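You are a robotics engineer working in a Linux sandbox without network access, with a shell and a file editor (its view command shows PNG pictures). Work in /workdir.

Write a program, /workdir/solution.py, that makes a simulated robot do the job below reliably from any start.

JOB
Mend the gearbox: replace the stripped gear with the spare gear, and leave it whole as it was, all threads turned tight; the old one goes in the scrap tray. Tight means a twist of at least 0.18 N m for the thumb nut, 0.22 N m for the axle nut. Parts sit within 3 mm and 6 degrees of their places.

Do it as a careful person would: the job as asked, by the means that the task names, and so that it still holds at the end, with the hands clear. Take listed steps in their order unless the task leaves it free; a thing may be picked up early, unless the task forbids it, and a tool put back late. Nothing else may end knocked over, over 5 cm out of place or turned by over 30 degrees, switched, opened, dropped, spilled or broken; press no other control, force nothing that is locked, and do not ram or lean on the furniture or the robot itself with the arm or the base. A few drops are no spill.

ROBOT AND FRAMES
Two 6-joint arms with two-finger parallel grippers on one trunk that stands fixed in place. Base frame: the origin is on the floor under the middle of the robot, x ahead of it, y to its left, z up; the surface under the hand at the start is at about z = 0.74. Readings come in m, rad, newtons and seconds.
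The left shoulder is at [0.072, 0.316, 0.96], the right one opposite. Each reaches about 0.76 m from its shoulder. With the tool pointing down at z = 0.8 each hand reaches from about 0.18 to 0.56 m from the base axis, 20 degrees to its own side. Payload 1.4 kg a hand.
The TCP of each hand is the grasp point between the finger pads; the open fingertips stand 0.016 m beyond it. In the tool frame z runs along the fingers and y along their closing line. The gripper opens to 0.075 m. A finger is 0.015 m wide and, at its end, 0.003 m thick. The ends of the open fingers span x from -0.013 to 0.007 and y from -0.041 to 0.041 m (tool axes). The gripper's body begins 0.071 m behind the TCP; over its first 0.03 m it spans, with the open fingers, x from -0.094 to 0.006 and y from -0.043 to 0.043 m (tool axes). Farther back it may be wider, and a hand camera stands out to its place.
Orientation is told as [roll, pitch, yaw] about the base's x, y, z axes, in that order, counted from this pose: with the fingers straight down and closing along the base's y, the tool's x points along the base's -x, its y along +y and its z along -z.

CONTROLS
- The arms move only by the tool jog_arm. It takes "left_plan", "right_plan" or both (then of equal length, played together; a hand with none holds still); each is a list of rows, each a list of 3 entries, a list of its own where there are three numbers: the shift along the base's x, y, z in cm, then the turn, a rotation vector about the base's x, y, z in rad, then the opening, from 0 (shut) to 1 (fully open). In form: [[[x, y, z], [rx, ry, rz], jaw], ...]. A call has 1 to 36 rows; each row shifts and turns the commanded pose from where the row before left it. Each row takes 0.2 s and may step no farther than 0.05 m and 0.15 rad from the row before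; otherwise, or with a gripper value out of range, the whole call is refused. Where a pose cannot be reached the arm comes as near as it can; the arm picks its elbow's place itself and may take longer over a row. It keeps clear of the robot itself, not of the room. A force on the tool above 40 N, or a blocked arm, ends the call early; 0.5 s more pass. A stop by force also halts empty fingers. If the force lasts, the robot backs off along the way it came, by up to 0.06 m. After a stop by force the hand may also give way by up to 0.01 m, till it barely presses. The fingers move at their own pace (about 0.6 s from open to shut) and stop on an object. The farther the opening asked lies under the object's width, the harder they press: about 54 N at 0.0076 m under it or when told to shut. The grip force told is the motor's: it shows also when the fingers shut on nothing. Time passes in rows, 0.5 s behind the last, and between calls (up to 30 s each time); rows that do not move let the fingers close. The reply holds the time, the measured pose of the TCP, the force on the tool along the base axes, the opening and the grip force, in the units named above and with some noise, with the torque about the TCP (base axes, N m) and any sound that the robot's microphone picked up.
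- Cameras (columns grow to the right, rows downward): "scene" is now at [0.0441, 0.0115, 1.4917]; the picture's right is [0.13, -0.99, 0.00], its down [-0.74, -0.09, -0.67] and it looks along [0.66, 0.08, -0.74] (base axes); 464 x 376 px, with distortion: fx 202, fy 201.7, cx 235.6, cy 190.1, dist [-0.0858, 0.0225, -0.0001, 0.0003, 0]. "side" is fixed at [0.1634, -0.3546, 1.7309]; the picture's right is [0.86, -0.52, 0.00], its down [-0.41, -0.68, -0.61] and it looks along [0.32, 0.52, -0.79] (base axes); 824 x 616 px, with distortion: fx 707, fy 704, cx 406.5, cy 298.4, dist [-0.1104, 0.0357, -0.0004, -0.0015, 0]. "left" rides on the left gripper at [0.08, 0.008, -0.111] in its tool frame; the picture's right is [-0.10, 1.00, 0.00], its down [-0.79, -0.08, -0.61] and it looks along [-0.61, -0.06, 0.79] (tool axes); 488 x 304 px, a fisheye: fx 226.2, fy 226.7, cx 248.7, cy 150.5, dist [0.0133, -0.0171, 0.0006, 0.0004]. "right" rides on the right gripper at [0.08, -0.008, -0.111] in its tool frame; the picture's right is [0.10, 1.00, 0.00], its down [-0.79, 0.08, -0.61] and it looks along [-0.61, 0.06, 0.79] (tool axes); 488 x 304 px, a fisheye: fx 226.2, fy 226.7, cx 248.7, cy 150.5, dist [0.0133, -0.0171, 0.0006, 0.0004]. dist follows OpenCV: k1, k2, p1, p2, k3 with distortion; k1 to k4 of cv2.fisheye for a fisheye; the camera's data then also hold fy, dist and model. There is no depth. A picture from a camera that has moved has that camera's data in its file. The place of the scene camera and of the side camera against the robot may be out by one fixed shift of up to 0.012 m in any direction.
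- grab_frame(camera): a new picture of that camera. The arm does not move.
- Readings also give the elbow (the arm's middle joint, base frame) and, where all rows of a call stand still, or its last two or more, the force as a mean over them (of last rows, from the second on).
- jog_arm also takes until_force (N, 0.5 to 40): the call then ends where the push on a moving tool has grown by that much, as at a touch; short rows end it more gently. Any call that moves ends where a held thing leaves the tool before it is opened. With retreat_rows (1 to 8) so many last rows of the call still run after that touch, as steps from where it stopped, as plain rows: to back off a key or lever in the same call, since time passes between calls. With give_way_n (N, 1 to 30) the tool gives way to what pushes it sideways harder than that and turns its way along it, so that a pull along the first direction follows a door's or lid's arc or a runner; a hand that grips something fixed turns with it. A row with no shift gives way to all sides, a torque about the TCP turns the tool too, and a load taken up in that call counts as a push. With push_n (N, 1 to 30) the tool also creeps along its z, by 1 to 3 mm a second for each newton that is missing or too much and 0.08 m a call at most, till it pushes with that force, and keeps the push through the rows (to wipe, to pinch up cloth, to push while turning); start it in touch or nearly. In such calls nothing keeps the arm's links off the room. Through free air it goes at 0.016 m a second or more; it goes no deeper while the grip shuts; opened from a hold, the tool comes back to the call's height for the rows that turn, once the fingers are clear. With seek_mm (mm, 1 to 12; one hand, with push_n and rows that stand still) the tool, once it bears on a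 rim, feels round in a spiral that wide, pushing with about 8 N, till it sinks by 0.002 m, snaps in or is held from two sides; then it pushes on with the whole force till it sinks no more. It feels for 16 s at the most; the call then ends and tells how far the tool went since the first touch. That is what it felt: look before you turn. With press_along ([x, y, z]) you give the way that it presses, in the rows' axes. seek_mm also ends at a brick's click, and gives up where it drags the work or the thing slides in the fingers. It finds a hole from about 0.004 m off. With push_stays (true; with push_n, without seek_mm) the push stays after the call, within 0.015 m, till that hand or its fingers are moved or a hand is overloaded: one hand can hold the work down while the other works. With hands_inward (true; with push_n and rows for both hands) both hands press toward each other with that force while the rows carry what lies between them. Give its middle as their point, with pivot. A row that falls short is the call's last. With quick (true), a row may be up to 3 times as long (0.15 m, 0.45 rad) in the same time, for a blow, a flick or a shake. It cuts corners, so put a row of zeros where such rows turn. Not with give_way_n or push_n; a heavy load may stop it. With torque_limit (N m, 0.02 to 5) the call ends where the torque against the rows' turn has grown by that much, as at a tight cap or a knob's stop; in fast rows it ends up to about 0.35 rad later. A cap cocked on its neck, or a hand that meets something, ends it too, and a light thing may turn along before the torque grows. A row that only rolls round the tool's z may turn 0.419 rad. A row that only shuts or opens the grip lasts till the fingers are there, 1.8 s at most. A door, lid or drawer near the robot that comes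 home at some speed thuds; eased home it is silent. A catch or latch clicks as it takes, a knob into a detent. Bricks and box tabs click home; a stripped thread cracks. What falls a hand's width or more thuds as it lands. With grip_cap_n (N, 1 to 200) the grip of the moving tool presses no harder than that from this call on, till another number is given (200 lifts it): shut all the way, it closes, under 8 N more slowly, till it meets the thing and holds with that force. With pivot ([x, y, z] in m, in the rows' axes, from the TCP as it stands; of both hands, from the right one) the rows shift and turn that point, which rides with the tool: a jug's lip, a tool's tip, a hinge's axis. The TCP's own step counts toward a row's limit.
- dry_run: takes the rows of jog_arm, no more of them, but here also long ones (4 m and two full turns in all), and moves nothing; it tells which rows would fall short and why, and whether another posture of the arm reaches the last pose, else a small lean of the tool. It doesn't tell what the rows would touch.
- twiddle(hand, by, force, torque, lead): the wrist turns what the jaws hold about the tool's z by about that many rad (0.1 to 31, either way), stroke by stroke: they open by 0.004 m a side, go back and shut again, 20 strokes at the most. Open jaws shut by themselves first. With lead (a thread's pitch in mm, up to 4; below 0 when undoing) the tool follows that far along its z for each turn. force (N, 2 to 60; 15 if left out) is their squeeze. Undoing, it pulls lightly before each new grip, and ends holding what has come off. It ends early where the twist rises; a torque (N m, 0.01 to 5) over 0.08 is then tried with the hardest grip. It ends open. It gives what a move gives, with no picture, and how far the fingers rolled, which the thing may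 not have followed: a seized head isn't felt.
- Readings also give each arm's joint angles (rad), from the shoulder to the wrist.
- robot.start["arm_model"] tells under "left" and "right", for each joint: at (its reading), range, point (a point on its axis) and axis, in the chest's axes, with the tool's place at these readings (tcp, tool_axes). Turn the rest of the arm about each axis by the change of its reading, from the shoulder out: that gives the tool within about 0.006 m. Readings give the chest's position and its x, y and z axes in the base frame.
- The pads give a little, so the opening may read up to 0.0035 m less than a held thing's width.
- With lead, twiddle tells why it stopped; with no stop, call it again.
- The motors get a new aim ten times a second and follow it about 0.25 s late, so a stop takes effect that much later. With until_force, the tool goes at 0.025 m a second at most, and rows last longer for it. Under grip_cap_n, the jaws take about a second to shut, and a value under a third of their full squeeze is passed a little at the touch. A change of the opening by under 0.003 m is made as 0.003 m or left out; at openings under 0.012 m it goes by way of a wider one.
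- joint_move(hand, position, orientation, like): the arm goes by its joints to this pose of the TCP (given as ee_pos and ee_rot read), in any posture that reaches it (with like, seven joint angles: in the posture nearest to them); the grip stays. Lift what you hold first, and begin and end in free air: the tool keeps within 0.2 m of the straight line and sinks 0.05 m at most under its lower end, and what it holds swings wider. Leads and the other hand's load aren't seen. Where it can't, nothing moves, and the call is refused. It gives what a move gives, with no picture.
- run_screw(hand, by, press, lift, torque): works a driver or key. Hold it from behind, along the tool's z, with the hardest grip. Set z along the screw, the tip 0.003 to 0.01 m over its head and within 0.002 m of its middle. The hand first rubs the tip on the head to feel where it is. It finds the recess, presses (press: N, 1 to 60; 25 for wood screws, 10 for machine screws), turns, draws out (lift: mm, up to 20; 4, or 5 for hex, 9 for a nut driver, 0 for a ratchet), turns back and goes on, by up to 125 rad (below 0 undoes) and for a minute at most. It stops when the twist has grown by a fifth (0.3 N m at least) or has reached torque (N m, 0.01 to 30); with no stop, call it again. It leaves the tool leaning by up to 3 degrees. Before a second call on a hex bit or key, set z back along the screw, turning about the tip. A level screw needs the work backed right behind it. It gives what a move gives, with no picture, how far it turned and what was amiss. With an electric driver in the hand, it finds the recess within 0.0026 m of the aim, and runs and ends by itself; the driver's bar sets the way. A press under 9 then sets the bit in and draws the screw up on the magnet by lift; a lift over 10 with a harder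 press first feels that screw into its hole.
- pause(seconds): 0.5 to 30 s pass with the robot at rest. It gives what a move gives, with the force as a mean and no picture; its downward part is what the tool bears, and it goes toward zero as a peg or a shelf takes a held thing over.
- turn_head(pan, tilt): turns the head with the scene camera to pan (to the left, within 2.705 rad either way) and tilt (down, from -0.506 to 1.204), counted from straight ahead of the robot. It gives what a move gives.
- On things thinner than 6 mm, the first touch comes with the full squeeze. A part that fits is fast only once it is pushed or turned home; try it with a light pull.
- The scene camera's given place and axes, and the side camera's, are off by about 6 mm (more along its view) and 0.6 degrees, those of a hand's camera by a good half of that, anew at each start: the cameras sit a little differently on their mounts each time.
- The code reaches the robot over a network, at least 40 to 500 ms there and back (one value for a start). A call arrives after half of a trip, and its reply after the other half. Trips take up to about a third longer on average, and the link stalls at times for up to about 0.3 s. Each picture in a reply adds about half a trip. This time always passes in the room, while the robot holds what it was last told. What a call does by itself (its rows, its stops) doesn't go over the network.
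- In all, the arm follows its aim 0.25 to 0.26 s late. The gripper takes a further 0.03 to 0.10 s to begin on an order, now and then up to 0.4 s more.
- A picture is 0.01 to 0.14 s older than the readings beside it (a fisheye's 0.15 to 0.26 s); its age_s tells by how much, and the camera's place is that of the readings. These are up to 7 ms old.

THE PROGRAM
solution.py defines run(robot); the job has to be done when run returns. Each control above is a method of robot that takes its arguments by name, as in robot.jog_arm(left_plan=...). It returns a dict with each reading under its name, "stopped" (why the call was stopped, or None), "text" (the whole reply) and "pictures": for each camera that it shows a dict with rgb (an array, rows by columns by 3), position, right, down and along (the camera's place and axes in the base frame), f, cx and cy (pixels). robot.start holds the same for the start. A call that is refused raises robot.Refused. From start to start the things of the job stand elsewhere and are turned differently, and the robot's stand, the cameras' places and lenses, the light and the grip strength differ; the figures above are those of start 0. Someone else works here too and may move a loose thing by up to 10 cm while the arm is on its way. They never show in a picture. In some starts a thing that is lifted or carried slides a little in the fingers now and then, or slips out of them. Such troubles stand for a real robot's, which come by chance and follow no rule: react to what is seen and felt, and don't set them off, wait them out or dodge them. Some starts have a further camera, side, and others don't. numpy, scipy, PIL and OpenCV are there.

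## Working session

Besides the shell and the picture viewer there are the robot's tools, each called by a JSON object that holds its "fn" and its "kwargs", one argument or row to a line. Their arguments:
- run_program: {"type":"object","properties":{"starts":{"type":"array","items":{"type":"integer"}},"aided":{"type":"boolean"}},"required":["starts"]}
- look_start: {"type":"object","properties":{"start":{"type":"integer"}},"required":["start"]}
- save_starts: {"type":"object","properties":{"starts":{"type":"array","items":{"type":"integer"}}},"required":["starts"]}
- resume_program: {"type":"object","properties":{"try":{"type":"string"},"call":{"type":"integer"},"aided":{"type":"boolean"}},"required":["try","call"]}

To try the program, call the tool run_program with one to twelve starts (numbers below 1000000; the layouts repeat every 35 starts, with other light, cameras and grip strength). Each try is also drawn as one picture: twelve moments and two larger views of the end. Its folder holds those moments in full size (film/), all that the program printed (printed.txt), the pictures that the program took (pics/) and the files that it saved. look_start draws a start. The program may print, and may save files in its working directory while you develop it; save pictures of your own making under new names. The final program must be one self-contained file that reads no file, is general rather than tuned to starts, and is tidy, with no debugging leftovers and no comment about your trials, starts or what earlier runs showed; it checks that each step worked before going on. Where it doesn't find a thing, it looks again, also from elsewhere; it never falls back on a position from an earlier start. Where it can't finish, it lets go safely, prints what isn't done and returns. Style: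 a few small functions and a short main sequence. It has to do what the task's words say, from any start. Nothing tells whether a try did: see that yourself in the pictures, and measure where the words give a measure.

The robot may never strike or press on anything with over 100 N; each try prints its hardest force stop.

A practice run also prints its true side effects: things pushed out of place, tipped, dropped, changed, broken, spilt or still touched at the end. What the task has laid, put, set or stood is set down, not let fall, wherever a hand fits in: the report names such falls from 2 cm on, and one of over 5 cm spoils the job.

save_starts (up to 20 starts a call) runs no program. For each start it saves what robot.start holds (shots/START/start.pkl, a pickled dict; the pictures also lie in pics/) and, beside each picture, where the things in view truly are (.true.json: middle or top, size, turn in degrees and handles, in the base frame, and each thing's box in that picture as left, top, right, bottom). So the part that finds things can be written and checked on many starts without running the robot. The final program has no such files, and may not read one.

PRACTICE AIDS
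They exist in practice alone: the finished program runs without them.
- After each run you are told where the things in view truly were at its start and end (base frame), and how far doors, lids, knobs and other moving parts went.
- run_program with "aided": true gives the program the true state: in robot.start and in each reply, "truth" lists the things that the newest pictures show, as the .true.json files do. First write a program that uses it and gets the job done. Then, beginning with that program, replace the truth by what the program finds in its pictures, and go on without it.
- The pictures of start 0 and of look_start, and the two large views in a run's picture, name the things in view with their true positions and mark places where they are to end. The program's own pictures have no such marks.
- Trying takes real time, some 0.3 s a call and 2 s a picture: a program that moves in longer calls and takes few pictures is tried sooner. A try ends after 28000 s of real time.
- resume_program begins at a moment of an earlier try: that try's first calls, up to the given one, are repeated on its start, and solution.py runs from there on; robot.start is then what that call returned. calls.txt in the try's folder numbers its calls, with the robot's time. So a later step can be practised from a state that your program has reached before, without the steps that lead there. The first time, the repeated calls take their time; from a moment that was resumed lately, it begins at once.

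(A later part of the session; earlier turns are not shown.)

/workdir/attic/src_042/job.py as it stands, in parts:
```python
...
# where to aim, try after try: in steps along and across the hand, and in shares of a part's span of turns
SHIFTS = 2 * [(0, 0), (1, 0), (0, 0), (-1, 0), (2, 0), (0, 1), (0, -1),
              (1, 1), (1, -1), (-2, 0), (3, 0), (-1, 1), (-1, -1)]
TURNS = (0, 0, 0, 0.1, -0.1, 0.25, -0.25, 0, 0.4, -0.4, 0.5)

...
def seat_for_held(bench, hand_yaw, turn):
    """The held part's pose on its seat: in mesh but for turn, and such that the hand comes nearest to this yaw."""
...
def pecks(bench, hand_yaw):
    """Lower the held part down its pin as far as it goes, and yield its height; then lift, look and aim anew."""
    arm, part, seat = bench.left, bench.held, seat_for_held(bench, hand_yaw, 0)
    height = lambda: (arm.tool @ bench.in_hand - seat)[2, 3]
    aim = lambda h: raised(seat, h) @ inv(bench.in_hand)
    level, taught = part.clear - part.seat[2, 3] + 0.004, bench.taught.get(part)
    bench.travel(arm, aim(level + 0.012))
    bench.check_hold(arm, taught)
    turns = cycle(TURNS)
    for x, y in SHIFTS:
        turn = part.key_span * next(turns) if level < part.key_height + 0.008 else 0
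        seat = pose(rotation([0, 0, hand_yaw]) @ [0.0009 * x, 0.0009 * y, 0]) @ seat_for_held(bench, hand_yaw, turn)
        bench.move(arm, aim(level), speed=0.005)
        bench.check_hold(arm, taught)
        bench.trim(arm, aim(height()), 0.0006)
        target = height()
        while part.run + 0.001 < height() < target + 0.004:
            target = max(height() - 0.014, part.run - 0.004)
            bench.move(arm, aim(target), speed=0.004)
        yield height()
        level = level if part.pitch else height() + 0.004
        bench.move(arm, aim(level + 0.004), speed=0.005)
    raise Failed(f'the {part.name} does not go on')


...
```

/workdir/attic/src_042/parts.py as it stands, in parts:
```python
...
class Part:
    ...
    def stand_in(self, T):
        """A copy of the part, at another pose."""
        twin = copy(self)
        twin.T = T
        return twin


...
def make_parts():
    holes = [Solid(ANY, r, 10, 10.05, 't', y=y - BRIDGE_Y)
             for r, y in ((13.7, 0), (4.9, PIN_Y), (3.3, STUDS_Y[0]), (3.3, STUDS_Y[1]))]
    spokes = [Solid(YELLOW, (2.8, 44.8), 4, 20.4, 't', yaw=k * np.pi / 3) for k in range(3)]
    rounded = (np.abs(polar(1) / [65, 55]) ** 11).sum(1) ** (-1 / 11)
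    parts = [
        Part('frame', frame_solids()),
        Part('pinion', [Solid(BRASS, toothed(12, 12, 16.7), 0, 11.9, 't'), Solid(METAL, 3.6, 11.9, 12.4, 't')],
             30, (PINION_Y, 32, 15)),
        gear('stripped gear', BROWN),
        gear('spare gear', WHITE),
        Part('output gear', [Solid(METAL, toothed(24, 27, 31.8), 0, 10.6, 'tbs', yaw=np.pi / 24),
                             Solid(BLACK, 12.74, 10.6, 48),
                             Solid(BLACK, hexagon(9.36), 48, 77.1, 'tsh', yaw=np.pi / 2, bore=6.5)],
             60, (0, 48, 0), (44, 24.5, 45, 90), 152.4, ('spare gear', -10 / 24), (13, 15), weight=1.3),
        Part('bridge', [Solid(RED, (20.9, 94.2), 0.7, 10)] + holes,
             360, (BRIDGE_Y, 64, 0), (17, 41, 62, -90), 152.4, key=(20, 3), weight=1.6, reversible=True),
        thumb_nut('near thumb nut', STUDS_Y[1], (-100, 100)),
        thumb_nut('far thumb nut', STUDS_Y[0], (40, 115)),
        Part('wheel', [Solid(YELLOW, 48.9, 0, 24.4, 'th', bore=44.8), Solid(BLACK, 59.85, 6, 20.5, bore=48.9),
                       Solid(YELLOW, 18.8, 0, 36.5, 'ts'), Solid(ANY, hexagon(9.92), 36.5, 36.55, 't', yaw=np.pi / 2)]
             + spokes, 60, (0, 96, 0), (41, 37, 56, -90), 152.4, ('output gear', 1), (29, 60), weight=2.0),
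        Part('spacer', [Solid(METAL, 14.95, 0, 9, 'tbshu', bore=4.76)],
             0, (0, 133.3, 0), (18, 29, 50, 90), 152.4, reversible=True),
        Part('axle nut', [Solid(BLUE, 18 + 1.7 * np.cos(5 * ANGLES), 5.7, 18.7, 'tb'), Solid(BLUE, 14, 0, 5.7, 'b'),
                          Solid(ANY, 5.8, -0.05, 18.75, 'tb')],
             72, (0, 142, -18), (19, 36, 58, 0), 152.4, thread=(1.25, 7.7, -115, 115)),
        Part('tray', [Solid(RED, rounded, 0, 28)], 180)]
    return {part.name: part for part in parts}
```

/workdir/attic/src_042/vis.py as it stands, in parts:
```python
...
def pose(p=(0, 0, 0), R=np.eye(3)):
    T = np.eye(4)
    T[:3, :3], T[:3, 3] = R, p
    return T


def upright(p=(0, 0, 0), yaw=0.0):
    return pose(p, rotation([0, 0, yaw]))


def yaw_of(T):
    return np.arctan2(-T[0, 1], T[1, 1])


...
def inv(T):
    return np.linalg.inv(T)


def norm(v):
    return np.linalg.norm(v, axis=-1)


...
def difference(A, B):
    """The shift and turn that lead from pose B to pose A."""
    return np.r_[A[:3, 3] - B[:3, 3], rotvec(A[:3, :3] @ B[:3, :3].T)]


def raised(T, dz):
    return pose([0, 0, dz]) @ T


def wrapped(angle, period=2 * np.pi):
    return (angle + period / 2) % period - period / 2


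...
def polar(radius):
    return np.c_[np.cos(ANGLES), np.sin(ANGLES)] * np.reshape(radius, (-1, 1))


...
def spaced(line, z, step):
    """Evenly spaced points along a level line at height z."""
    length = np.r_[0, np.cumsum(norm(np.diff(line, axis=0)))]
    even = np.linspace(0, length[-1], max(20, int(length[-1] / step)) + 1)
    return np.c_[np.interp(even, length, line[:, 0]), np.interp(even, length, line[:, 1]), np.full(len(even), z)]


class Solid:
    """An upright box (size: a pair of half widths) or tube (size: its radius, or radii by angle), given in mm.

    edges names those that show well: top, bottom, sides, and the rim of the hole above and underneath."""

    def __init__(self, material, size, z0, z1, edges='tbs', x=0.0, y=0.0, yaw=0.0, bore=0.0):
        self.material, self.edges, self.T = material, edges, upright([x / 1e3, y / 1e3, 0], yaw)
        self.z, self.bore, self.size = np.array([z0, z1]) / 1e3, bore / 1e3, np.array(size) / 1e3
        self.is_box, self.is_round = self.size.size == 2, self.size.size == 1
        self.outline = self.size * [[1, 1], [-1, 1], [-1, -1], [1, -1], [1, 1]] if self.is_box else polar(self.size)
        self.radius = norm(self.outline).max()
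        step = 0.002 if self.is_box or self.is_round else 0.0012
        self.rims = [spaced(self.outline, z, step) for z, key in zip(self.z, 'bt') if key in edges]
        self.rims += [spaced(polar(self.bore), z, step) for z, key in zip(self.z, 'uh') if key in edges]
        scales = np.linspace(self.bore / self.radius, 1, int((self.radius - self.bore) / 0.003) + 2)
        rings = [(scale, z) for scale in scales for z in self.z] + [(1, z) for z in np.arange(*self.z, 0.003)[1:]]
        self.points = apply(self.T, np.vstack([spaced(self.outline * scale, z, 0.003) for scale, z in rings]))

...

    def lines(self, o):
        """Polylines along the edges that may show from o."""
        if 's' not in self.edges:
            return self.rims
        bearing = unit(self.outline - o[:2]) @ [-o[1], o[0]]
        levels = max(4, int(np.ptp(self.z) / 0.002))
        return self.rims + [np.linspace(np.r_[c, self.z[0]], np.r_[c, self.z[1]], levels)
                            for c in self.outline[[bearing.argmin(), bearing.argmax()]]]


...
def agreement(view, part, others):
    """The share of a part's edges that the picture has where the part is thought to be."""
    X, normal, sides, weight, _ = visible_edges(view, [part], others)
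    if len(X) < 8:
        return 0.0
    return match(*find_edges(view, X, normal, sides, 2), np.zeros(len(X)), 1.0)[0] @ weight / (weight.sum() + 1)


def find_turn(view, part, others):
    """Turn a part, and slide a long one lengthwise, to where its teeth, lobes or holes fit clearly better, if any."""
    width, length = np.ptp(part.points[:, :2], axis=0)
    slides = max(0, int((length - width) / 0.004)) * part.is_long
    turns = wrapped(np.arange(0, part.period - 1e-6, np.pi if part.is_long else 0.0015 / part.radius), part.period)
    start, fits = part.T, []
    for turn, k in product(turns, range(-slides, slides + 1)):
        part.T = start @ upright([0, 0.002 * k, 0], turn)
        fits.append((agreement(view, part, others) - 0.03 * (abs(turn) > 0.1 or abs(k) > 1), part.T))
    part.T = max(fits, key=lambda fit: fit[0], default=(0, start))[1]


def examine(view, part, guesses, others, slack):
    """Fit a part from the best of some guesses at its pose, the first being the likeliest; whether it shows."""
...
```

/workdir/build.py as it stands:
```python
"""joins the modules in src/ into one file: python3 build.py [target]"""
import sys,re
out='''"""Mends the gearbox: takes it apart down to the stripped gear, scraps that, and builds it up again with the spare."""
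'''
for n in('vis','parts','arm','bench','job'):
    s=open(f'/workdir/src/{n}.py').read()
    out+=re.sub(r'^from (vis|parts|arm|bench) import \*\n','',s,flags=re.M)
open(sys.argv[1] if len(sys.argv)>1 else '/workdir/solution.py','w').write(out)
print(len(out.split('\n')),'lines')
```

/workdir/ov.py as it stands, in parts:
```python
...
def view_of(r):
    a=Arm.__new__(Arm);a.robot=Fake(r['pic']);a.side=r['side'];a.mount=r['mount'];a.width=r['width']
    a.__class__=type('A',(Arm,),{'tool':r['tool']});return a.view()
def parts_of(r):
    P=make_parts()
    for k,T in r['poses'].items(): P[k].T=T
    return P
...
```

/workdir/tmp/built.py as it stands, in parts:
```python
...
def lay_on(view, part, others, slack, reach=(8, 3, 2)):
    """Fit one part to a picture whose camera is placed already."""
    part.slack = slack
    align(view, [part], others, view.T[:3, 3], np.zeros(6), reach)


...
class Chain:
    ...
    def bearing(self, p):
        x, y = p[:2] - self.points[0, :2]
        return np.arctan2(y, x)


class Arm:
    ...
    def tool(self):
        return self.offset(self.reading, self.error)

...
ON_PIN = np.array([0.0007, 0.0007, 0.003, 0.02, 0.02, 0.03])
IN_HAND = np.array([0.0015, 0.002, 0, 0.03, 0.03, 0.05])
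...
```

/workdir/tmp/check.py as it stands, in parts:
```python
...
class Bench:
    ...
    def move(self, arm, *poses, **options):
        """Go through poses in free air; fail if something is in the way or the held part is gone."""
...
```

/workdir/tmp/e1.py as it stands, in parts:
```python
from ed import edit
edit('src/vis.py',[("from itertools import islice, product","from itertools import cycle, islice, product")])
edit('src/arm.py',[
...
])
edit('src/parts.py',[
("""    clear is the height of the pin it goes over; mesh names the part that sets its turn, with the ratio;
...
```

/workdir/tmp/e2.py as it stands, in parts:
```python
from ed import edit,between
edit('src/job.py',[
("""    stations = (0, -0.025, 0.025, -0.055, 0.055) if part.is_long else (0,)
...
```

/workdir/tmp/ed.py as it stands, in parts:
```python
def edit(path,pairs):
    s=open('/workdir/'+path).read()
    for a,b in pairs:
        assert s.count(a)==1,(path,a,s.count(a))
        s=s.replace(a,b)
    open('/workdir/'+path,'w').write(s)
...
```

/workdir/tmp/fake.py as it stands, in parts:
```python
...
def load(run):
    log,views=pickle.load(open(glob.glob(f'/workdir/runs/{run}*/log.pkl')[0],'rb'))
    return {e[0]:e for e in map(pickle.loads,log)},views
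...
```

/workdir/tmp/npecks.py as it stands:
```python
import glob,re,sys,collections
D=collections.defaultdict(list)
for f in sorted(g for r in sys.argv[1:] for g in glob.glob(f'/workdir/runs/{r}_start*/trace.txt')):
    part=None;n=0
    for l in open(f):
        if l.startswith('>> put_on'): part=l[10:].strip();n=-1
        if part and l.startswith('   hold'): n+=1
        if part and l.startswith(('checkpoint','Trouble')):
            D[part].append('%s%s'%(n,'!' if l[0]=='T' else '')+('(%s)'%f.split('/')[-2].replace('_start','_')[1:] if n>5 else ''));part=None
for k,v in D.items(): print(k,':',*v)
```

View /workdir/tmp/a.png

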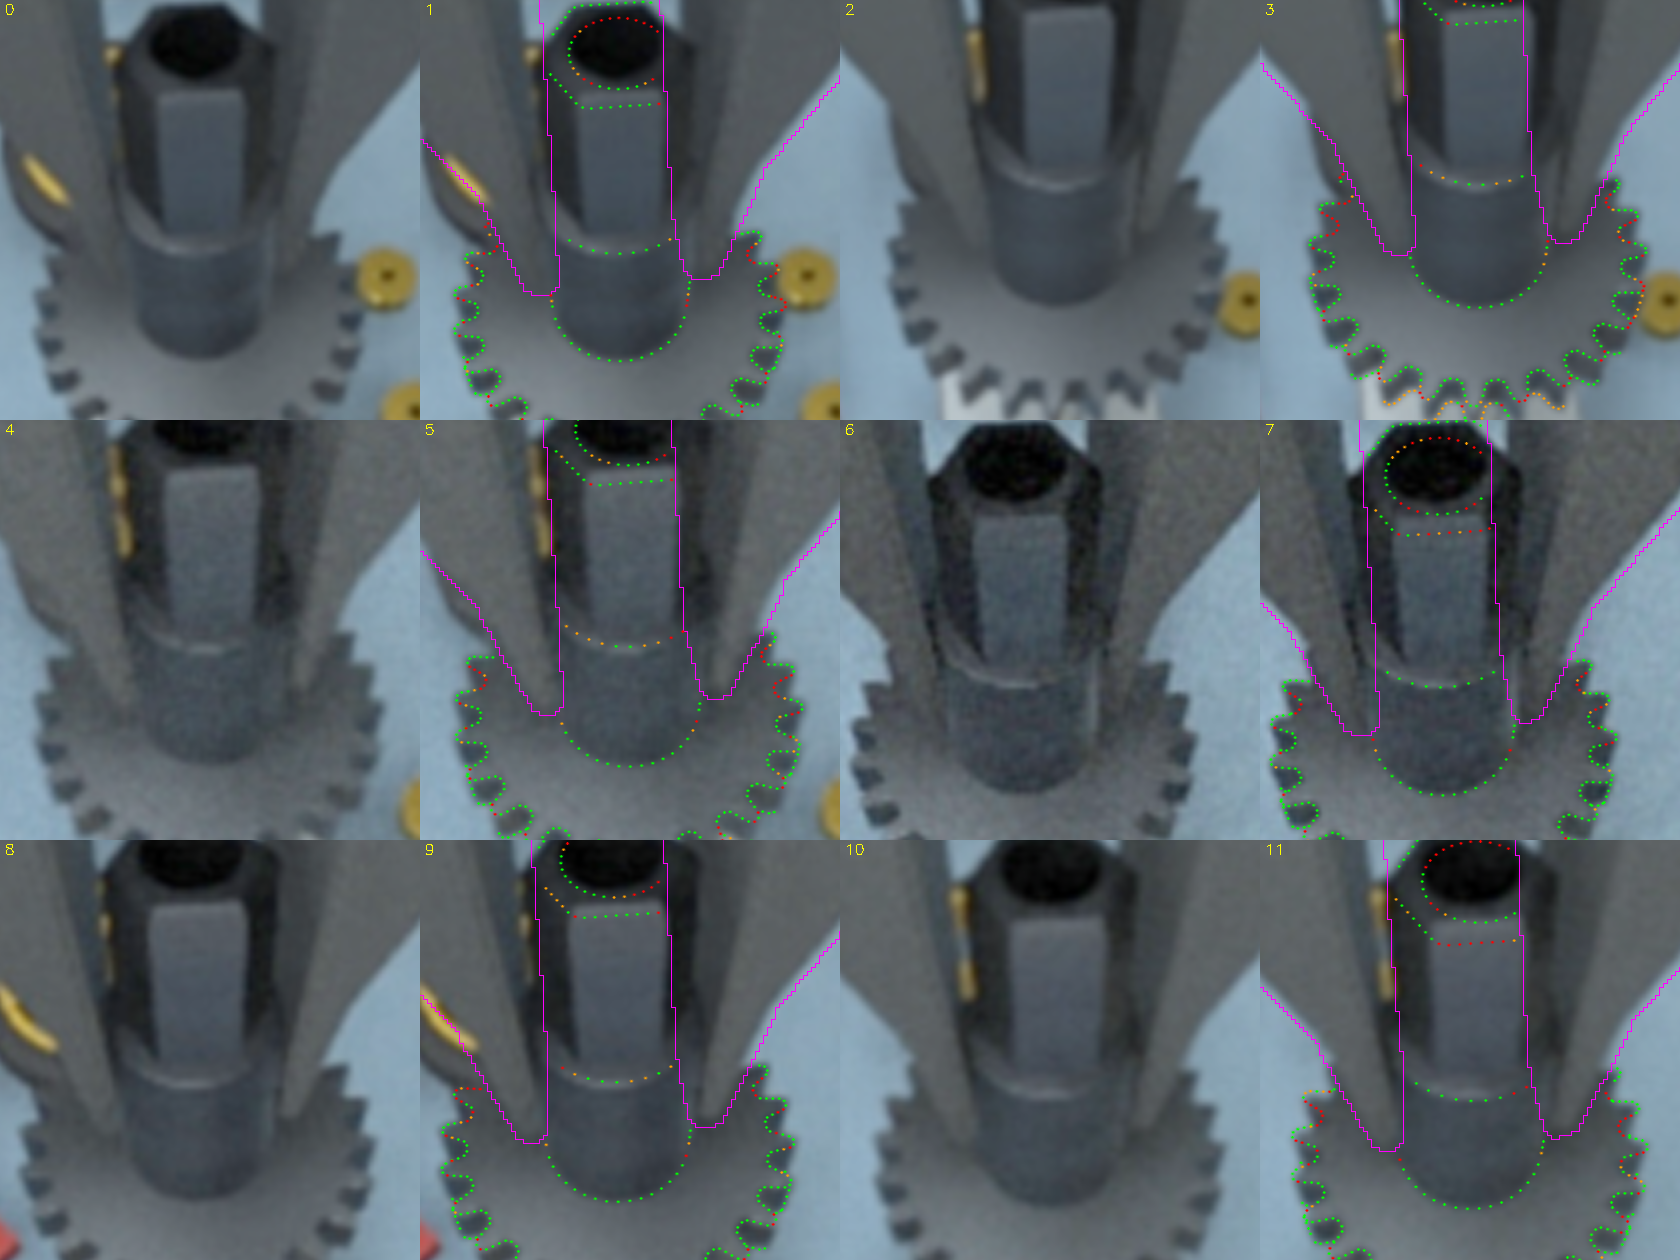

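```bash
cd /workdir/tmp; cat > thex2.py <<'E'
from fake import *
import ov,dev,collections
cases=pickle.load(open('hexcases.pkl','rb'));C=collections.Counter();gaps=[];shift=[]
for run,r in cases:
    P=ov.parts_of(r);V=ov.view_of(r);part=P['output gear'];T0=part.T;tool=r['tool']
    ty=np.radians([t for t in r['truth'] if t['name']=='output gear'][0]['yaw']+90)
    base=round(wrapped(ty-yaw_of(T0),np.pi/3)/np.radians(15))
    others=[p.stand_in(inv(tool)@p.T) for p in P.values() if p.T is not None and p is not part];V.T=r['mount']
    sc=[]
    for k in range(4):
        g=inv(tool)@T0@upright(yaw=np.radians(15*(k+base)));part.T=g;sc.append(agreement(V,part,others))
        examine(V,part,[g],others,IN_HAND)
        e=np.degrees(wrapped(yaw_of(tool@part.T)-ty,np.pi/3));C[k,abs(e)<6]+=1
        if k==0: shift.append(difference(tool@part.T,T0)[:5]*1e3 if base==0 else np.zeros(5));
    gaps.append(sc[0]-max(sc[1:]))
print(sorted(C.items()));print('margin %',np.round(np.percentile(gaps,[0,5,25,50,75])*100,1),'pose change',np.mean(shift,0),np.std(shift,0))
E
python3 thex2.py
python3 - <<'E'
from ed import *
edit('src/vis.py',[
('''edges names those that show well: top, bottom, sides, and the rim of the hole above and underneath."""''',
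 '''edges names those that show well: top, bottom, sides, corners, and the rim of the hole above and underneath."""'''),
('''        self.rims = [spaced(self.outline, z, step) for z, key in zip(self.z, 'bt') if key in edges]
        self.rims += [spaced(polar(self.bore), z, step) for z, key in zip(self.z, 'uh') if key in edges]
''','''        self.rims = [spaced(self.outline, z, step) for z, key in zip(self.z, 'bt') if key in edges]
        self.rims += [spaced(polar(self.bore), z, step) for z, key in zip(self.z, 'uh') if key in edges]
        self.rims += self.uprights(self.outline[norm(self.outline) > self.radius - 1e-9]) if 'c' in edges else []
'''),
('''    def lines(self, o):''','''    def uprights(self, feet):
        levels = max(4, int(np.ptp(self.z) / 0.002))
        return [np.linspace(np.r_[foot, self.z[0]], np.r_[foot, self.z[1]], levels) for foot in feet]

    def lines(self, o):'''),
('''        levels = max(4, int(np.ptp(self.z) / 0.002))
        return self.rims + [np.linspace(np.r_[c, self.z[0]], np.r_[c, self.z[1]], levels)
                            for c in self.outline[[bearing.argmin(), bearing.argmax()]]]
''','''        return self.rims + self.uprights(self.outline[[bearing.argmin(), bearing.argmax()]])
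''')])
edit('src/parts.py',[("48, 77.1, 'tsh', yaw","48, 77.1, 'tch', yaw")])
E
python3 thex2.py
```

```text
[((0, np.True_), 76), ((1, np.False_), 76), ((2, np.False_), 32), ((2, np.True_), 44), ((3, np.False_), 76)]
margin % [-0.7  0.3  0.6  0.9  1.2] pose change [-0.  -0.   0.  -0.   0.1] [0.  0.  0.  1.2 0.8]
[((0, np.True_), 76), ((1, np.False_), 67), ((1, np.True_), 9), ((2, np.False_), 7), ((2, np.True_), 69), ((3, np.False_), 72), ((3, np.True_), 4)]
margin % [1.5 1.8 2.6 3.4 4. ] pose change [ 0.  -0.   0.  -2.6 -3.5] [0.1 0.1 0.  5.1 4.7]
```

```bash
cd /workdir/tmp; cat > thex3.py <<'E'
from fake import *
import ov,dev,collections
G=collections.defaultdict(list);TILT=[]
for d in sorted(g for r in sys.argv[1:] for g in glob.glob(f'/workdir/runs/{r}_start*')):
    run=d.split('/')[-1];log,views=load(run);views=[r for r in views if r['side']=='left']
    for i,r in enumerate(views):
        for name,tooth in(('output gear',15),('spare gear',18)):
            t=[t for t in r['truth'] or [] if t['name']==name]
            if not t: continue
            kind=('table' if r['tag']==name and not r['held'] else 'seated' if i and views[i-1]['held']==name and not r['held'] and norm((r['poses'][name]-r['poses']['frame'])[:2,3])<.06
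                  else 'held' if r['held']==name and name=='spare gear' and views[i-1]['held']!=name else None)
            deep=r['held']==name=='output gear' and norm((r['poses'][name]-r['poses']['frame'])[:2,3])<.005 and r['poses'][name][2,3]<.74+.048+.06
            if deep:
                P=ov.parts_of(r);V=ov.view_of(r);part=P[name];T0=part.T;tool=r['tool'];V.T=r['mount']
                examine(V,part,[inv(tool)@T0],[p.stand_in(inv(tool)@p.T) for p in P.values() if p.T is not None and p is not part],IN_HAND)
                F=r['poses']['frame'];T1=tool@part.T;TILT.append(np.r_[(T0-F)[:2,3],T0[:2,2],(T1-F)[:2,3],T1[:2,2]]*1e3)
            if not kind: continue
            P=ov.parts_of(r);V=ov.view_of(r);part=P[name];others=[p for p in P.values() if p.T is not None and p is not part]
            if part.T is None: continue
            if kind=='seated': part.T=upright((P['frame'].T@part.seat)[:3,3],yaw_of(part.T));lay_on(V,part,others,ON_PIN)
            T0=part.T
            if T0[2,2]<.99 or part.T is None: continue
            ty=np.radians(t[0]['yaw']+90)+(yaw_of(part.seat) if name=='spare gear' else 0);n=round(part.period/np.radians(tooth))
            base=round(wrapped(ty-yaw_of(T0),part.period)/np.radians(tooth));sc=[]
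            for k in range(n): part.T=T0@upright(yaw=np.radians(tooth*(k+base)));sc.append(agreement(V,part,others))
            if max(sc)>.35: G[name,kind].append(sc[0]-max(sc[1:]))
for k,v in G.items(): print(k,len(v),np.round(np.percentile(v,[0,5,25,50,75,100])*100,1))
TILT=np.array(TILT);print(len(TILT),'old off,tilt | new off,tilt: mean',TILT.mean(0),'sd',TILT.std(0))
E
python3 thex3.py 034 040 041 043
```

```text
Traceback (most recent call last):
  File "/workdir/tmp/thex3.py", line 10, in <module>
    kind=('table' if r['tag']==name and not r['held'] else 'seated' if i and views[i-1]['held']==name and not r['held'] and norm((r['poses'][name]-r['poses']['frame'])[:2,3])<.06
                                                                                                                                  ~~~~~~~~~~~~~~~~^~~~~~~~~~~~~~~~~~~~
TypeError: unsupported operand type(s) for -: 'NoneType' and 'float'
```

```bash
cd /workdir/tmp; sed -i "s/            if not t: continue/            if not t or r['poses'][name] is None: continue/" thex3.py; python3 thex3.py 034 040 041 043
```

```text
('spare gear', 'table') 106 [-11.8   6.6   8.9  10.4  14.9  23.3]
('spare gear', 'held') 63 [-1.  -0.3  5.5 11.7 14.  17.9]
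('spare gear', 'seated') 38 [ 4.   5.1  6.5  7.9  8.7 13.8]
('output gear', 'table') 42 [0.6 1.  1.5 1.7 2.2 3.4]
('output gear', 'seated') 38 [1.5 2.1 2.3 2.9 3.4 4.8]
10 old off,tilt | new off,tilt: mean [-0.3 -0.1  0.8  5.9 -0.3 -0.  -2.5  4. ] sd [ 0.3  0.4  5.9 15.   0.3  0.4  4.2 16.8]
```

```bash
cd /workdir/tmp; python3 - <<'E'
from ed import *
edit('src/vis.py',[
('''    start, fits = part.T, []
    for turn, k in product(turns, range(-slides, slides + 1)):''','''    start, fits, clearly = part.T, [], 0.03 if part.is_long else 0.012
    for turn, k in product(turns, range(-slides, slides + 1)):'''),
("agreement(view, part, others) - 0.03 * (abs(turn)","agreement(view, part, others) - clearly * (abs(turn)")])
edit('src/job.py',[
('''SHIFTS = 2 * [(0, 0), (1, 0), (0, 0), (-1, 0), (2, 0), (0, 1), (0, -1),
              (1, 1), (1, -1), (-2, 0), (3, 0), (-1, 1), (-1, -1)]
''','''SHIFTS = [(0, 0), (1, 0), (0, 0), (-1, 0), (2, 0), (0, 1), (0, -1), (1, 1), (1, -1), (-2, 0), (3, 0), (-1, 1), (-1, -1)]
SHIFTS += [shift[::-1] for shift in SHIFTS]
'''),
('''yield its height; then lift, look and aim anew."""
    arm, part, seat = bench.left, bench.held, seat_for_held(bench, hand_yaw, 0)
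    height = lambda: (arm.tool @ bench.in_hand - seat)[2, 3]
    aim = lambda h: raised(seat, h) @ inv(bench.in_hand)
''','''yield its height; then lift, look and aim anew.

    The arm tends to stray the same way each time it comes down, so each try aims off against that."""
    arm, part, seat, bias = bench.left, bench.held, seat_for_held(bench, hand_yaw, 0), np.zeros(2)
    height = lambda: (arm.tool @ bench.in_hand - seat)[2, 3]
    aim = lambda h: pose([*bias, h]) @ seat @ inv(bench.in_hand)
'''),
('''            bench.move(arm, aim(target), speed=0.004)
        yield height()
''','''            bench.move(arm, aim(target), speed=0.004)
        bias = np.clip(bias - 0.5 * (arm.tool @ bench.in_hand - seat)[:2, 3], -0.0025, 0.0025)
        yield height()
''')])
E
python3 thex2.py; cd ..; python3 build.py tmp/check.py; python3 build.py; python3 tmp/lint.py; cp -r src attic/src_046; cp tmp/harness_full.py solution.py
```

```text
[((0, np.True_), 76), ((1, np.False_), 43), ((1, np.True_), 33), ((2, np.False_), 1), ((2, np.True_), 75), ((3, np.False_), 65), ((3, np.True_), 11)]
margin % [1.5 1.8 2.6 3.4 4. ] pose change [ 0.  -0.   0.  -2.6 -3.5] [0.1 0.1 0.  5.1 4.7]
1903 lines
1903 lines
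1903 lines
```

{"fn": "run_program", "kwargs": {
  "starts": [180,181,182,183,184,185,186,187,188,189,190,191],
  "aided": true
}}

```text
start 180: the program ran to its end; ended at 2532 s after 923 calls; force stops 0; side effects: none; picture: runs/046_start180/film.png
truly, at the start (base frame, m): spare gear middle [0.443, 0.128, 0.754], turned -30.0 degrees; output gear middle [0.457, 0.35, 0.827], turned -90.0 degrees; drive wheel middle [0.457, 0.35, 0.854], turned -90.0 degrees; bearing bridge middle [0.457, 0.317, 0.809], turned -90.0 degrees; spacer middle [0.457, 0.35, 0.877], turned -90.0 degrees; thumb nut middle [0.457, 0.398, 0.821], turned -90.0 degrees; thumb nut middle [0.457, 0.237, 0.821], turned -90.0 degrees; axle nut middle [0.457, 0.35, 0.891], turned -90.0 degrees; stripped gear middle [0.457, 0.307, 0.786], turned -90.0 degrees; scrap tray top [0.598, -0.053, 0.744], turned -88.0 degrees; scrap tray middle [0.598, -0.053, 0.754], turned -88.0 degrees
truly, at the end (base frame, m): spare gear middle [0.457, 0.307, 0.786], turned -54.0 degrees; output gear middle [0.457, 0.35, 0.827], turned -90.0 degrees; drive wheel middle [0.457, 0.35, 0.854], turned -90.0 degrees; bearing bridge middle [0.457, 0.317, 0.809], turned -90.0 degrees; spacer middle [0.457, 0.35, 0.877], turned -90.0 degrees; thumb nut middle [0.457, 0.398, 0.821], turned -13.0 degrees; thumb nut middle [0.457, 0.237, 0.821], turned -70.0 degrees; axle nut middle [0.457, 0.35, 0.891], turned -123.0 degrees; stripped gear middle [0.598, -0.053, 0.758], turned -91.0 degrees; scrap tray top [0.598, -0.053, 0.744], turned -88.0 degrees

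start 181: the program ran to its end; ended at 2411 s after 952 calls; force stops 0; side effects: none; picture: runs/046_start181/film.png
truly, at the start (base frame, m): spare gear middle [0.334, 0.198, 0.754], turned 144.0 degrees; output gear middle [0.457, 0.25, 0.827], turned -90.0 degrees; drive wheel middle [0.457, 0.25, 0.854], turned -90.0 degrees; bearing bridge middle [0.457, 0.217, 0.809], turned -90.0 degrees; spacer middle [0.457, 0.25, 0.877], turned -90.0 degrees; thumb nut middle [0.457, 0.298, 0.821], turned -90.0 degrees; thumb nut middle [0.457, 0.137, 0.821], turned -90.0 degrees; axle nut middle [0.457, 0.25, 0.891], turned -90.0 degrees; stripped gear middle [0.457, 0.207, 0.786], turned -90.0 degrees; scrap tray top [0.474, -0.041, 0.744], turned 86.0 degrees; scrap tray middle [0.474, -0.041, 0.754], turned 86.0 degrees
truly, at the end (base frame, m): spare gear middle [0.457, 0.207, 0.786], turned 125.0 degrees; output gear middle [0.457, 0.25, 0.827], turned -90.0 degrees; drive wheel middle [0.457, 0.249, 0.854], turned -90.0 degrees; bearing bridge middle [0.458, 0.217, 0.809], turned -90.0 degrees; spacer middle [0.457, 0.25, 0.877], turned -162.0 degrees; thumb nut middle [0.457, 0.137, 0.821], turned 62.0 degrees; axle nut middle [0.457, 0.25, 0.891], turned 17.0 degrees; stripped gear middle [0.478, -0.042, 0.758], turned -54.0 degrees; scrap tray top [0.474, -0.043, 0.744], turned 87.0 degrees; scrap tray middle [0.474, -0.043, 0.754], turned 87.0 degrees

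start 182: the program ran to its end; ended at 2611 s after 937 calls; force stops 0; side effects: none; picture: runs/046_start182/film.png
truly, at the start (base frame, m): spare gear middle [0.474, 0.105, 0.754], turned 133.0 degrees; output gear middle [0.457, 0.35, 0.827], turned -90.0 degrees; drive wheel middle [0.457, 0.35, 0.854], turned -90.0 degrees; bearing bridge middle [0.457, 0.317, 0.809], turned -90.0 degrees; spacer middle [0.457, 0.35, 0.877], turned -90.0 degrees; thumb nut middle [0.457, 0.398, 0.821], turned -90.0 degrees; thumb nut middle [0.457, 0.237, 0.821], turned -90.0 degrees; axle nut middle [0.457, 0.35, 0.891], turned -90.0 degrees; stripped gear middle [0.457, 0.307, 0.786], turned -90.0 degrees; scrap tray top [0.662, 0.099, 0.744], turned -69.0 degrees
truly, at the end (base frame, m): spare gear middle [0.457, 0.307, 0.786], turned 161.0 degrees; output gear middle [0.457, 0.35, 0.827], turned -89.0 degrees; drive wheel middle [0.457, 0.35, 0.854], turned -89.0 degrees; bearing bridge middle [0.457, 0.317, 0.809], turned -91.0 degrees; spacer middle [0.457, 0.35, 0.877], turned -91.0 degrees; thumb nut middle [0.457, 0.398, 0.821], turned -67.0 degrees; thumb nut middle [0.457, 0.237, 0.821], turned -70.0 degrees; axle nut middle [0.457, 0.35, 0.891], turned -125.0 degrees; stripped gear middle [0.665, 0.097, 0.758], turned 74.0 degrees; scrap tray top [0.662, 0.099, 0.744], turned -69.0 degrees

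start 183: the program ran to its end; ended at 2458 s after 1072 calls; force stops 0; side effects: none; picture: runs/046_start183/film.png
truly, at the start (base frame, m): spare gear middle [0.619, 0.119, 0.754], turned 88.0 degrees; output gear middle [0.507, 0.25, 0.827], turned -90.0 degrees; drive wheel middle [0.507, 0.25, 0.854], turned -90.0 degrees; bearing bridge middle [0.507, 0.217, 0.809], turned -90.0 degrees; spacer middle [0.507, 0.25, 0.877], turned -90.0 degrees; thumb nut middle [0.507, 0.298, 0.821], turned -90.0 degrees; thumb nut middle [0.507, 0.137, 0.821], turned -90.0 degrees; axle nut middle [0.507, 0.25, 0.891], turned -90.0 degrees; stripped gear middle [0.507, 0.207, 0.786], turned -90.0 degrees; scrap tray top [0.628, -0.15, 0.744], turned -106.0 degrees; scrap tray middle [0.628, -0.15, 0.754], turned -106.0 degrees
truly, at the end (base frame, m): spare gear middle [0.507, 0.207, 0.786], turned 125.0 degrees; output gear middle [0.507, 0.25, 0.827], turned -90.0 degrees; drive wheel middle [0.507, 0.249, 0.854], turned -90.0 degrees; bearing bridge middle [0.507, 0.217, 0.809], turned -90.0 degrees; spacer middle [0.507, 0.249, 0.877], turned -120.0 degrees; thumb nut middle [0.507, 0.137, 0.821], turned 66.0 degrees; axle nut middle [0.507, 0.25, 0.891], turned 8.0 degrees; stripped gear middle [0.632, -0.149, 0.758], turned 176.0 degrees; scrap tray top [0.628, -0.15, 0.744], turned -106.0 degrees; scrap tray middle [0.628, -0.15, 0.754], turned -106.0 degrees

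start 184: the program ran to its end; ended at 3167 s after 1392 calls; force stops 0; side effects: none; picture: runs/046_start184/film.png
truly, at the start (base frame, m): spare gear middle [0.685, 0.093, 0.754], turned 82.0 degrees; output gear middle [0.507, 0.15, 0.827], turned -90.0 degrees; drive wheel middle [0.507, 0.15, 0.854], turned -90.0 degrees; bearing bridge middle [0.507, 0.117, 0.809], turned -90.0 degrees; spacer middle [0.507, 0.15, 0.877], turned -90.0 degrees; thumb nut middle [0.507, 0.198, 0.821], turned -90.0 degrees; thumb nut middle [0.507, 0.037, 0.821], turned -90.0 degrees; axle nut middle [0.507, 0.15, 0.891], turned -90.0 degrees; stripped gear middle [0.507, 0.107, 0.786], turned -90.0 degrees; scrap tray top [0.491, -0.151, 0.744], turned -175.0 degrees; scrap tray middle [0.491, -0.151, 0.754], turned -175.0 degrees
truly, at the end (base frame, m): spare gear middle [0.507, 0.107, 0.786], turned 89.0 degrees; output gear middle [0.507, 0.15, 0.827], turned -90.0 degrees; drive wheel middle [0.507, 0.15, 0.854], turned -90.0 degrees; bearing bridge middle [0.508, 0.118, 0.809], turned -90.0 degrees; spacer middle [0.506, 0.15, 0.877], turned -41.0 degrees; thumb nut middle [0.507, 0.198, 0.821], turned -66.0 degrees; thumb nut middle [0.507, 0.037, 0.821], turned -70.0 degrees; axle nut middle [0.507, 0.15, 0.891], turned -1.0 degrees; stripped gear middle [0.495, -0.151, 0.758], turned -96.0 degrees; scrap tray top [0.491, -0.151, 0.744], turned -175.0 degrees; scrap tray middle [0.491, -0.151, 0.754], turned -175.0 degrees
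Trouble: the wheel left the fingers.
Trouble: the spare gear left the fingers.
Trouble: the spare gear does not go on.
Trouble: the spacer left the fingers.

start 185: the program ran to its end; ended at 2360 s after 939 calls; force stops 0; side effects: none; picture: runs/046_start185/film.png
truly, at the start (base frame, m): spare gear middle [0.532, 0.148, 0.754], turned -83.0 degrees; output gear middle [0.457, 0.35, 0.827], turned -90.0 degrees; drive wheel middle [0.457, 0.35, 0.854], turned -90.0 degrees; bearing bridge middle [0.457, 0.317, 0.809], turned -90.0 degrees; spacer middle [0.457, 0.35, 0.877], turned -90.0 degrees; thumb nut middle [0.457, 0.237, 0.821], turned -90.0 degrees; axle nut middle [0.457, 0.35, 0.891], turned -90.0 degrees; stripped gear middle [0.457, 0.307, 0.786], turned -90.0 degrees; scrap tray top [0.55, -0.09, 0.744], turned -61.0 degrees; scrap tray middle [0.55, -0.09, 0.754], turned -61.0 degrees
truly, at the end (base frame, m): spare gear middle [0.457, 0.307, 0.786], turned -55.0 degrees; output gear middle [0.457, 0.35, 0.827], turned -90.0 degrees; drive wheel middle [0.457, 0.349, 0.854], turned -90.0 degrees; bearing bridge middle [0.457, 0.318, 0.809], turned -90.0 degrees; spacer middle [0.457, 0.35, 0.877], turned -91.0 degrees; thumb nut middle [0.457, 0.237, 0.821], turned -70.0 degrees; axle nut middle [0.457, 0.35, 0.891], turned -125.0 degrees; stripped gear middle [0.553, -0.09, 0.758], turned 51.0 degrees; scrap tray top [0.55, -0.09, 0.744], turned -61.0 degrees; scrap tray middle [0.55, -0.09, 0.754], turned -61.0 degrees

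start 186: the program ran to its end; ended at 3143 s after 1217 calls; force stops 0; side effects: none; picture: runs/046_start186/film.png
truly, at the start (base frame, m): spare gear middle [0.403, 0.156, 0.754], turned -5.0 degrees; output gear middle [0.507, 0.25, 0.827], turned -90.0 degrees; drive wheel middle [0.507, 0.25, 0.854], turned -90.0 degrees; bearing bridge middle [0.507, 0.217, 0.809], turned -90.0 degrees; spacer middle [0.507, 0.25, 0.877], turned -90.0 degrees; thumb nut middle [0.507, 0.298, 0.821], turned -90.0 degrees; thumb nut middle [0.507, 0.137, 0.821], turned -90.0 degrees; axle nut middle [0.507, 0.25, 0.891], turned -90.0 degrees; stripped gear middle [0.507, 0.207, 0.786], turned -90.0 degrees; scrap tray top [0.603, -0.067, 0.744], turned -38.0 degrees; scrap tray middle [0.603, -0.067, 0.754], turned -38.0 degrees
truly, at the end (base frame, m): spare gear middle [0.507, 0.207, 0.786], turned -54.0 degrees; output gear middle [0.507, 0.25, 0.827], turned -90.0 degrees; drive wheel middle [0.507, 0.249, 0.854], turned -90.0 degrees; bearing bridge middle [0.507, 0.217, 0.809], turned -90.0 degrees; spacer middle [0.507, 0.25, 0.877], turned -90.0 degrees; thumb nut middle [0.507, 0.298, 0.821], turned 45.0 degrees; thumb nut middle [0.507, 0.137, 0.821], turned 10.0 degrees; axle nut middle [0.507, 0.25, 0.891], turned -63.0 degrees; stripped gear middle [0.604, -0.066, 0.758], turned -35.0 degrees; scrap tray top [0.603, -0.067, 0.744], turned -38.0 degrees; scrap tray middle [0.603, -0.067, 0.754], turned -38.0 degrees
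Trouble: the output gear does not go on.
Trouble: the wheel left the fingers.

start 187: the program ran to its end; ended at 2605 s after 1085 calls; force stops 0; side effects: none; picture: runs/046_start187/film.png
truly, at the start (base frame, m): spare gear middle [0.625, 0.154, 0.754], turned 139.0 degrees; output gear middle [0.457, 0.3, 0.827], turned -90.0 degrees; drive wheel middle [0.457, 0.3, 0.854], turned -90.0 degrees; bearing bridge middle [0.457, 0.267, 0.809], turned -90.0 degrees; spacer middle [0.457, 0.3, 0.877], turned -90.0 degrees; thumb nut middle [0.457, 0.348, 0.821], turned -90.0 degrees; thumb nut middle [0.457, 0.187, 0.821], turned -90.0 degrees; axle nut middle [0.457, 0.3, 0.891], turned -90.0 degrees; stripped gear middle [0.457, 0.257, 0.786], turned -90.0 degrees; scrap tray top [0.513, -0.202, 0.744], turned -80.0 degrees; scrap tray middle [0.513, -0.202, 0.754], turned -80.0 degrees; leaflet middle [0.847, 0.231, 0.873], turned -89.0 degrees
truly, at the end (base frame, m): spare gear middle [0.457, 0.257, 0.786], turned -163.0 degrees; output gear middle [0.457, 0.3, 0.827], turned -90.0 degrees; drive wheel middle [0.457, 0.299, 0.854], turned -90.0 degrees; bearing bridge middle [0.457, 0.267, 0.809], turned -90.0 degrees; spacer middle [0.457, 0.3, 0.877], turned -91.0 degrees; thumb nut middle [0.457, 0.187, 0.821], turned 12.0 degrees; axle nut middle [0.457, 0.3, 0.891], turned 156.0 degrees; stripped gear middle [0.517, -0.202, 0.758], turned 174.0 degrees; scrap tray top [0.513, -0.202, 0.744], turned -80.0 degrees; scrap tray middle [0.513, -0.202, 0.754], turned -80.0 degrees
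Trouble: the axle nut left the fingers.

start 188: the program ran to its end; ended at 2584 s after 1016 calls; force stops 0; side effects: none; picture: runs/046_start188/film.png
truly, at the start (base frame, m): spare gear middle [0.616, 0.068, 0.754], turned 104.0 degrees; output gear middle [0.507, 0.25, 0.827], turned -90.0 degrees; drive wheel middle [0.507, 0.25, 0.854], turned -90.0 degrees; bearing bridge middle [0.507, 0.217, 0.809], turned -90.0 degrees; spacer middle [0.507, 0.25, 0.877], turned -90.0 degrees; thumb nut middle [0.507, 0.298, 0.821], turned -90.0 degrees; thumb nut middle [0.507, 0.137, 0.821], turned -90.0 degrees; axle nut middle [0.507, 0.25, 0.891], turned -90.0 degrees; stripped gear middle [0.507, 0.207, 0.786], turned -90.0 degrees; scrap tray top [0.505, -0.188, 0.744], turned -108.0 degrees; scrap tray middle [0.505, -0.188, 0.754], turned -108.0 degrees
truly, at the end (base frame, m): spare gear middle [0.507, 0.207, 0.786], turned 125.0 degrees; output gear middle [0.507, 0.25, 0.827], turned -90.0 degrees; drive wheel middle [0.507, 0.249, 0.854], turned -90.0 degrees; bearing bridge middle [0.507, 0.217, 0.809], turned -90.0 degrees; spacer middle [0.507, 0.25, 0.877], turned -32.0 degrees; thumb nut middle [0.507, 0.298, 0.821], turned -18.0 degrees; thumb nut middle [0.507, 0.137, 0.821], turned 65.0 degrees; axle nut middle [0.507, 0.25, 0.891], turned -148.0 degrees; stripped gear middle [0.51, -0.187, 0.758], turned 67.0 degrees; scrap tray top [0.505, -0.188, 0.744], turned -108.0 degrees; scrap tray middle [0.505, -0.188, 0.754], turned -108.0 degrees
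Trouble: the wheel left the fingers.

start 189: the program ran to its end; ended at 2705 s after 953 calls; force stops 0; side effects: none; picture: runs/046_start189/film.png
truly, at the start (base frame, m): spare gear middle [0.555, 0.181, 0.754], turned -102.0 degrees; output gear middle [0.457, 0.3, 0.827], turned -90.0 degrees; drive wheel middle [0.457, 0.3, 0.854], turned -90.0 degrees; bearing bridge middle [0.457, 0.267, 0.809], turned -90.0 degrees; spacer middle [0.457, 0.3, 0.877], turned -90.0 degrees; thumb nut middle [0.457, 0.348, 0.821], turned -90.0 degrees; thumb nut middle [0.457, 0.187, 0.821], turned -90.0 degrees; axle nut middle [0.457, 0.3, 0.891], turned -90.0 degrees; stripped gear middle [0.457, 0.257, 0.786], turned -90.0 degrees; scrap tray top [0.567, -0.194, 0.744], turned -58.0 degrees; scrap tray middle [0.567, -0.194, 0.754], turned -58.0 degrees; leaflet middle [0.743, 0.24, 0.873], turned -79.0 degrees
truly, at the end (base frame, m): spare gear middle [0.457, 0.257, 0.786], turned -55.0 degrees; output gear middle [0.457, 0.3, 0.827], turned -150.0 degrees; drive wheel middle [0.457, 0.3, 0.854], turned -90.0 degrees; bearing bridge middle [0.457, 0.268, 0.809], turned -90.0 degrees; spacer middle [0.457, 0.3, 0.877], turned 90.0 degrees; thumb nut middle [0.457, 0.187, 0.821], turned -46.0 degrees; axle nut middle [0.457, 0.3, 0.891], turned -49.0 degrees; stripped gear middle [0.571, -0.195, 0.758], turned -92.0 degrees; scrap tray top [0.567, -0.194, 0.744], turned -58.0 degrees; scrap tray middle [0.567, -0.194, 0.754], turned -58.0 degrees
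Trouble: the spacer left the fingers.

start 190: the program ran to its end; ended at 2552 s after 1123 calls; force stops 0; side effects: none; picture: runs/046_start190/film.png
truly, at the start (base frame, m): spare gear middle [0.599, 0.049, 0.754], turned 1.0 degrees; output gear middle [0.457, 0.25, 0.827], turned -90.0 degrees; drive wheel middle [0.457, 0.25, 0.854], turned -90.0 degrees; bearing bridge middle [0.457, 0.217, 0.809], turned -90.0 degrees; spacer middle [0.457, 0.25, 0.877], turned -90.0 degrees; thumb nut middle [0.457, 0.298, 0.821], turned -90.0 degrees; thumb nut middle [0.457, 0.137, 0.821], turned -90.0 degrees; axle nut middle [0.457, 0.25, 0.891], turned -90.0 degrees; stripped gear middle [0.457, 0.207, 0.786], turned -90.0 degrees; scrap tray top [0.48, -0.238, 0.744], turned -60.0 degrees; scrap tray middle [0.48, -0.238, 0.754], turned -60.0 degrees
truly, at the end (base frame, m): spare gear middle [0.457, 0.207, 0.786], turned -54.0 degrees; output gear middle [0.457, 0.25, 0.827], turned -90.0 degrees; drive wheel middle [0.457, 0.249, 0.854], turned -90.0 degrees; bearing bridge middle [0.458, 0.217, 0.809], turned -90.0 degrees; spacer middle [0.457, 0.25, 0.877], turned 84.0 degrees; thumb nut middle [0.457, 0.137, 0.821], turned 13.0 degrees; axle nut middle [0.457, 0.25, 0.891], turned -63.0 degrees; stripped gear middle [0.479, -0.24, 0.758], turned 87.0 degrees; scrap tray top [0.48, -0.238, 0.744], turned -60.0 degrees; scrap tray middle [0.48, -0.238, 0.754], turned -60.0 degrees
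Trouble: the spacer left the fingers.
Trouble: the spacer left the fingers.
Trouble: the spacer left the fingers.

start 191: the program ran to its end; ended at 2441 s after 1023 calls; force stops 0; side effects: none; picture: runs/046_start191/film.png
truly, at the start (base frame, m): spare gear middle [0.516, -0.016, 0.754], turned 25.0 degrees; output gear middle [0.507, 0.3, 0.827], turned -90.0 degrees; drive wheel middle [0.507, 0.3, 0.854], turned -90.0 degrees; bearing bridge middle [0.507, 0.267, 0.809], turned -90.0 degrees; spacer middle [0.507, 0.3, 0.877], turned -90.0 degrees; thumb nut middle [0.507, 0.187, 0.821], turned -90.0 degrees; axle nut middle [0.507, 0.3, 0.891], turned -90.0 degrees; stripped gear middle [0.507, 0.257, 0.786], turned -90.0 degrees; scrap tray top [0.539, -0.163, 0.744], turned -122.0 degrees; scrap tray middle [0.539, -0.163, 0.754], turned -122.0 degrees
truly, at the end (base frame, m): spare gear middle [0.507, 0.257, 0.786], turned 18.0 degrees; output gear middle [0.507, 0.3, 0.827], turned -90.0 degrees; drive wheel middle [0.507, 0.299, 0.854], turned -90.0 degrees; bearing bridge middle [0.507, 0.267, 0.809], turned -90.0 degrees; spacer middle [0.507, 0.3, 0.877], turned -105.0 degrees; thumb nut middle [0.507, 0.187, 0.821], turned 68.0 degrees; axle nut middle [0.507, 0.3, 0.891], turned 15.0 degrees; stripped gear middle [0.541, -0.164, 0.758], turned -88.0 degrees; scrap tray top [0.539, -0.163, 0.744], turned -122.0 degrees; scrap tray middle [0.539, -0.163, 0.754], turned -122.0 degrees
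```

```bash
cd /workdir; python3 build.py; python3 tmp/npecks.py 046; python3 tmp/pmiss.py 046 | tail -12
```

```text
1903 lines
spare gear : 1 3 1 3 1! 26!(46_184) 2 3 1 3 3 1 3 3
output gear : 2 1 1 3 1 1 26!(46_186) 2 3 4 2 3 2
bridge : 1 1 3 2 4 1 2 4 3 1 2 1
far thumb nut : 1 1 1 2 1 1 2 1 1 1 1 1
near thumb nut : 1 1 1 2 1 1 1 1 1 1 6(46_190) 2
wheel : 1 1 2 2 1 2 -1! 2 2 -1! 1 1 2 1
spacer : 2 1 1 9(46_183) -1! 1 1 1 4 2 2 2 1
axle nut : 2 1 1 2 1 1 1 1 1 1 1 1
spare gear      n 26 rms miss [3.58 4.2 ] rms change [1.74 1.68] slope [0.92 0.97] first miss mean [-0.01 -0.82] sd [1.14 0.5 ]
bridge          n 6 rms miss [1.13 1.01] rms change [1.04 0.79] slope [0.61 0.53] first miss mean [0.1  0.34] sd [1.14 0.82]
near thumb nut  n 4 rms miss [1.45 0.9 ] rms change [0.8  0.61] slope [0.66 1.07] first miss mean [ 0.06 -0.06] sd [0.94 0.92]
spacer          n 9 rms miss [1.29 0.86] rms change [1.26 1.09] slope [0.3  0.16] first miss mean [-0.03  0.46] sd [1.15 0.5 ]
output gear
spacer
  046_start183 (-2.5 1.0 h17) (0.0 0.8 h17) (0.9 0.9 h17) (2.1 -1.4 h17) (-1.6 0.4 h17) (-0.3 -0.6 h16) (1.9 0.8 h17) (-1.5 1.4 h16) (-0.4 0.8 h-2)
bridge
wheel
```

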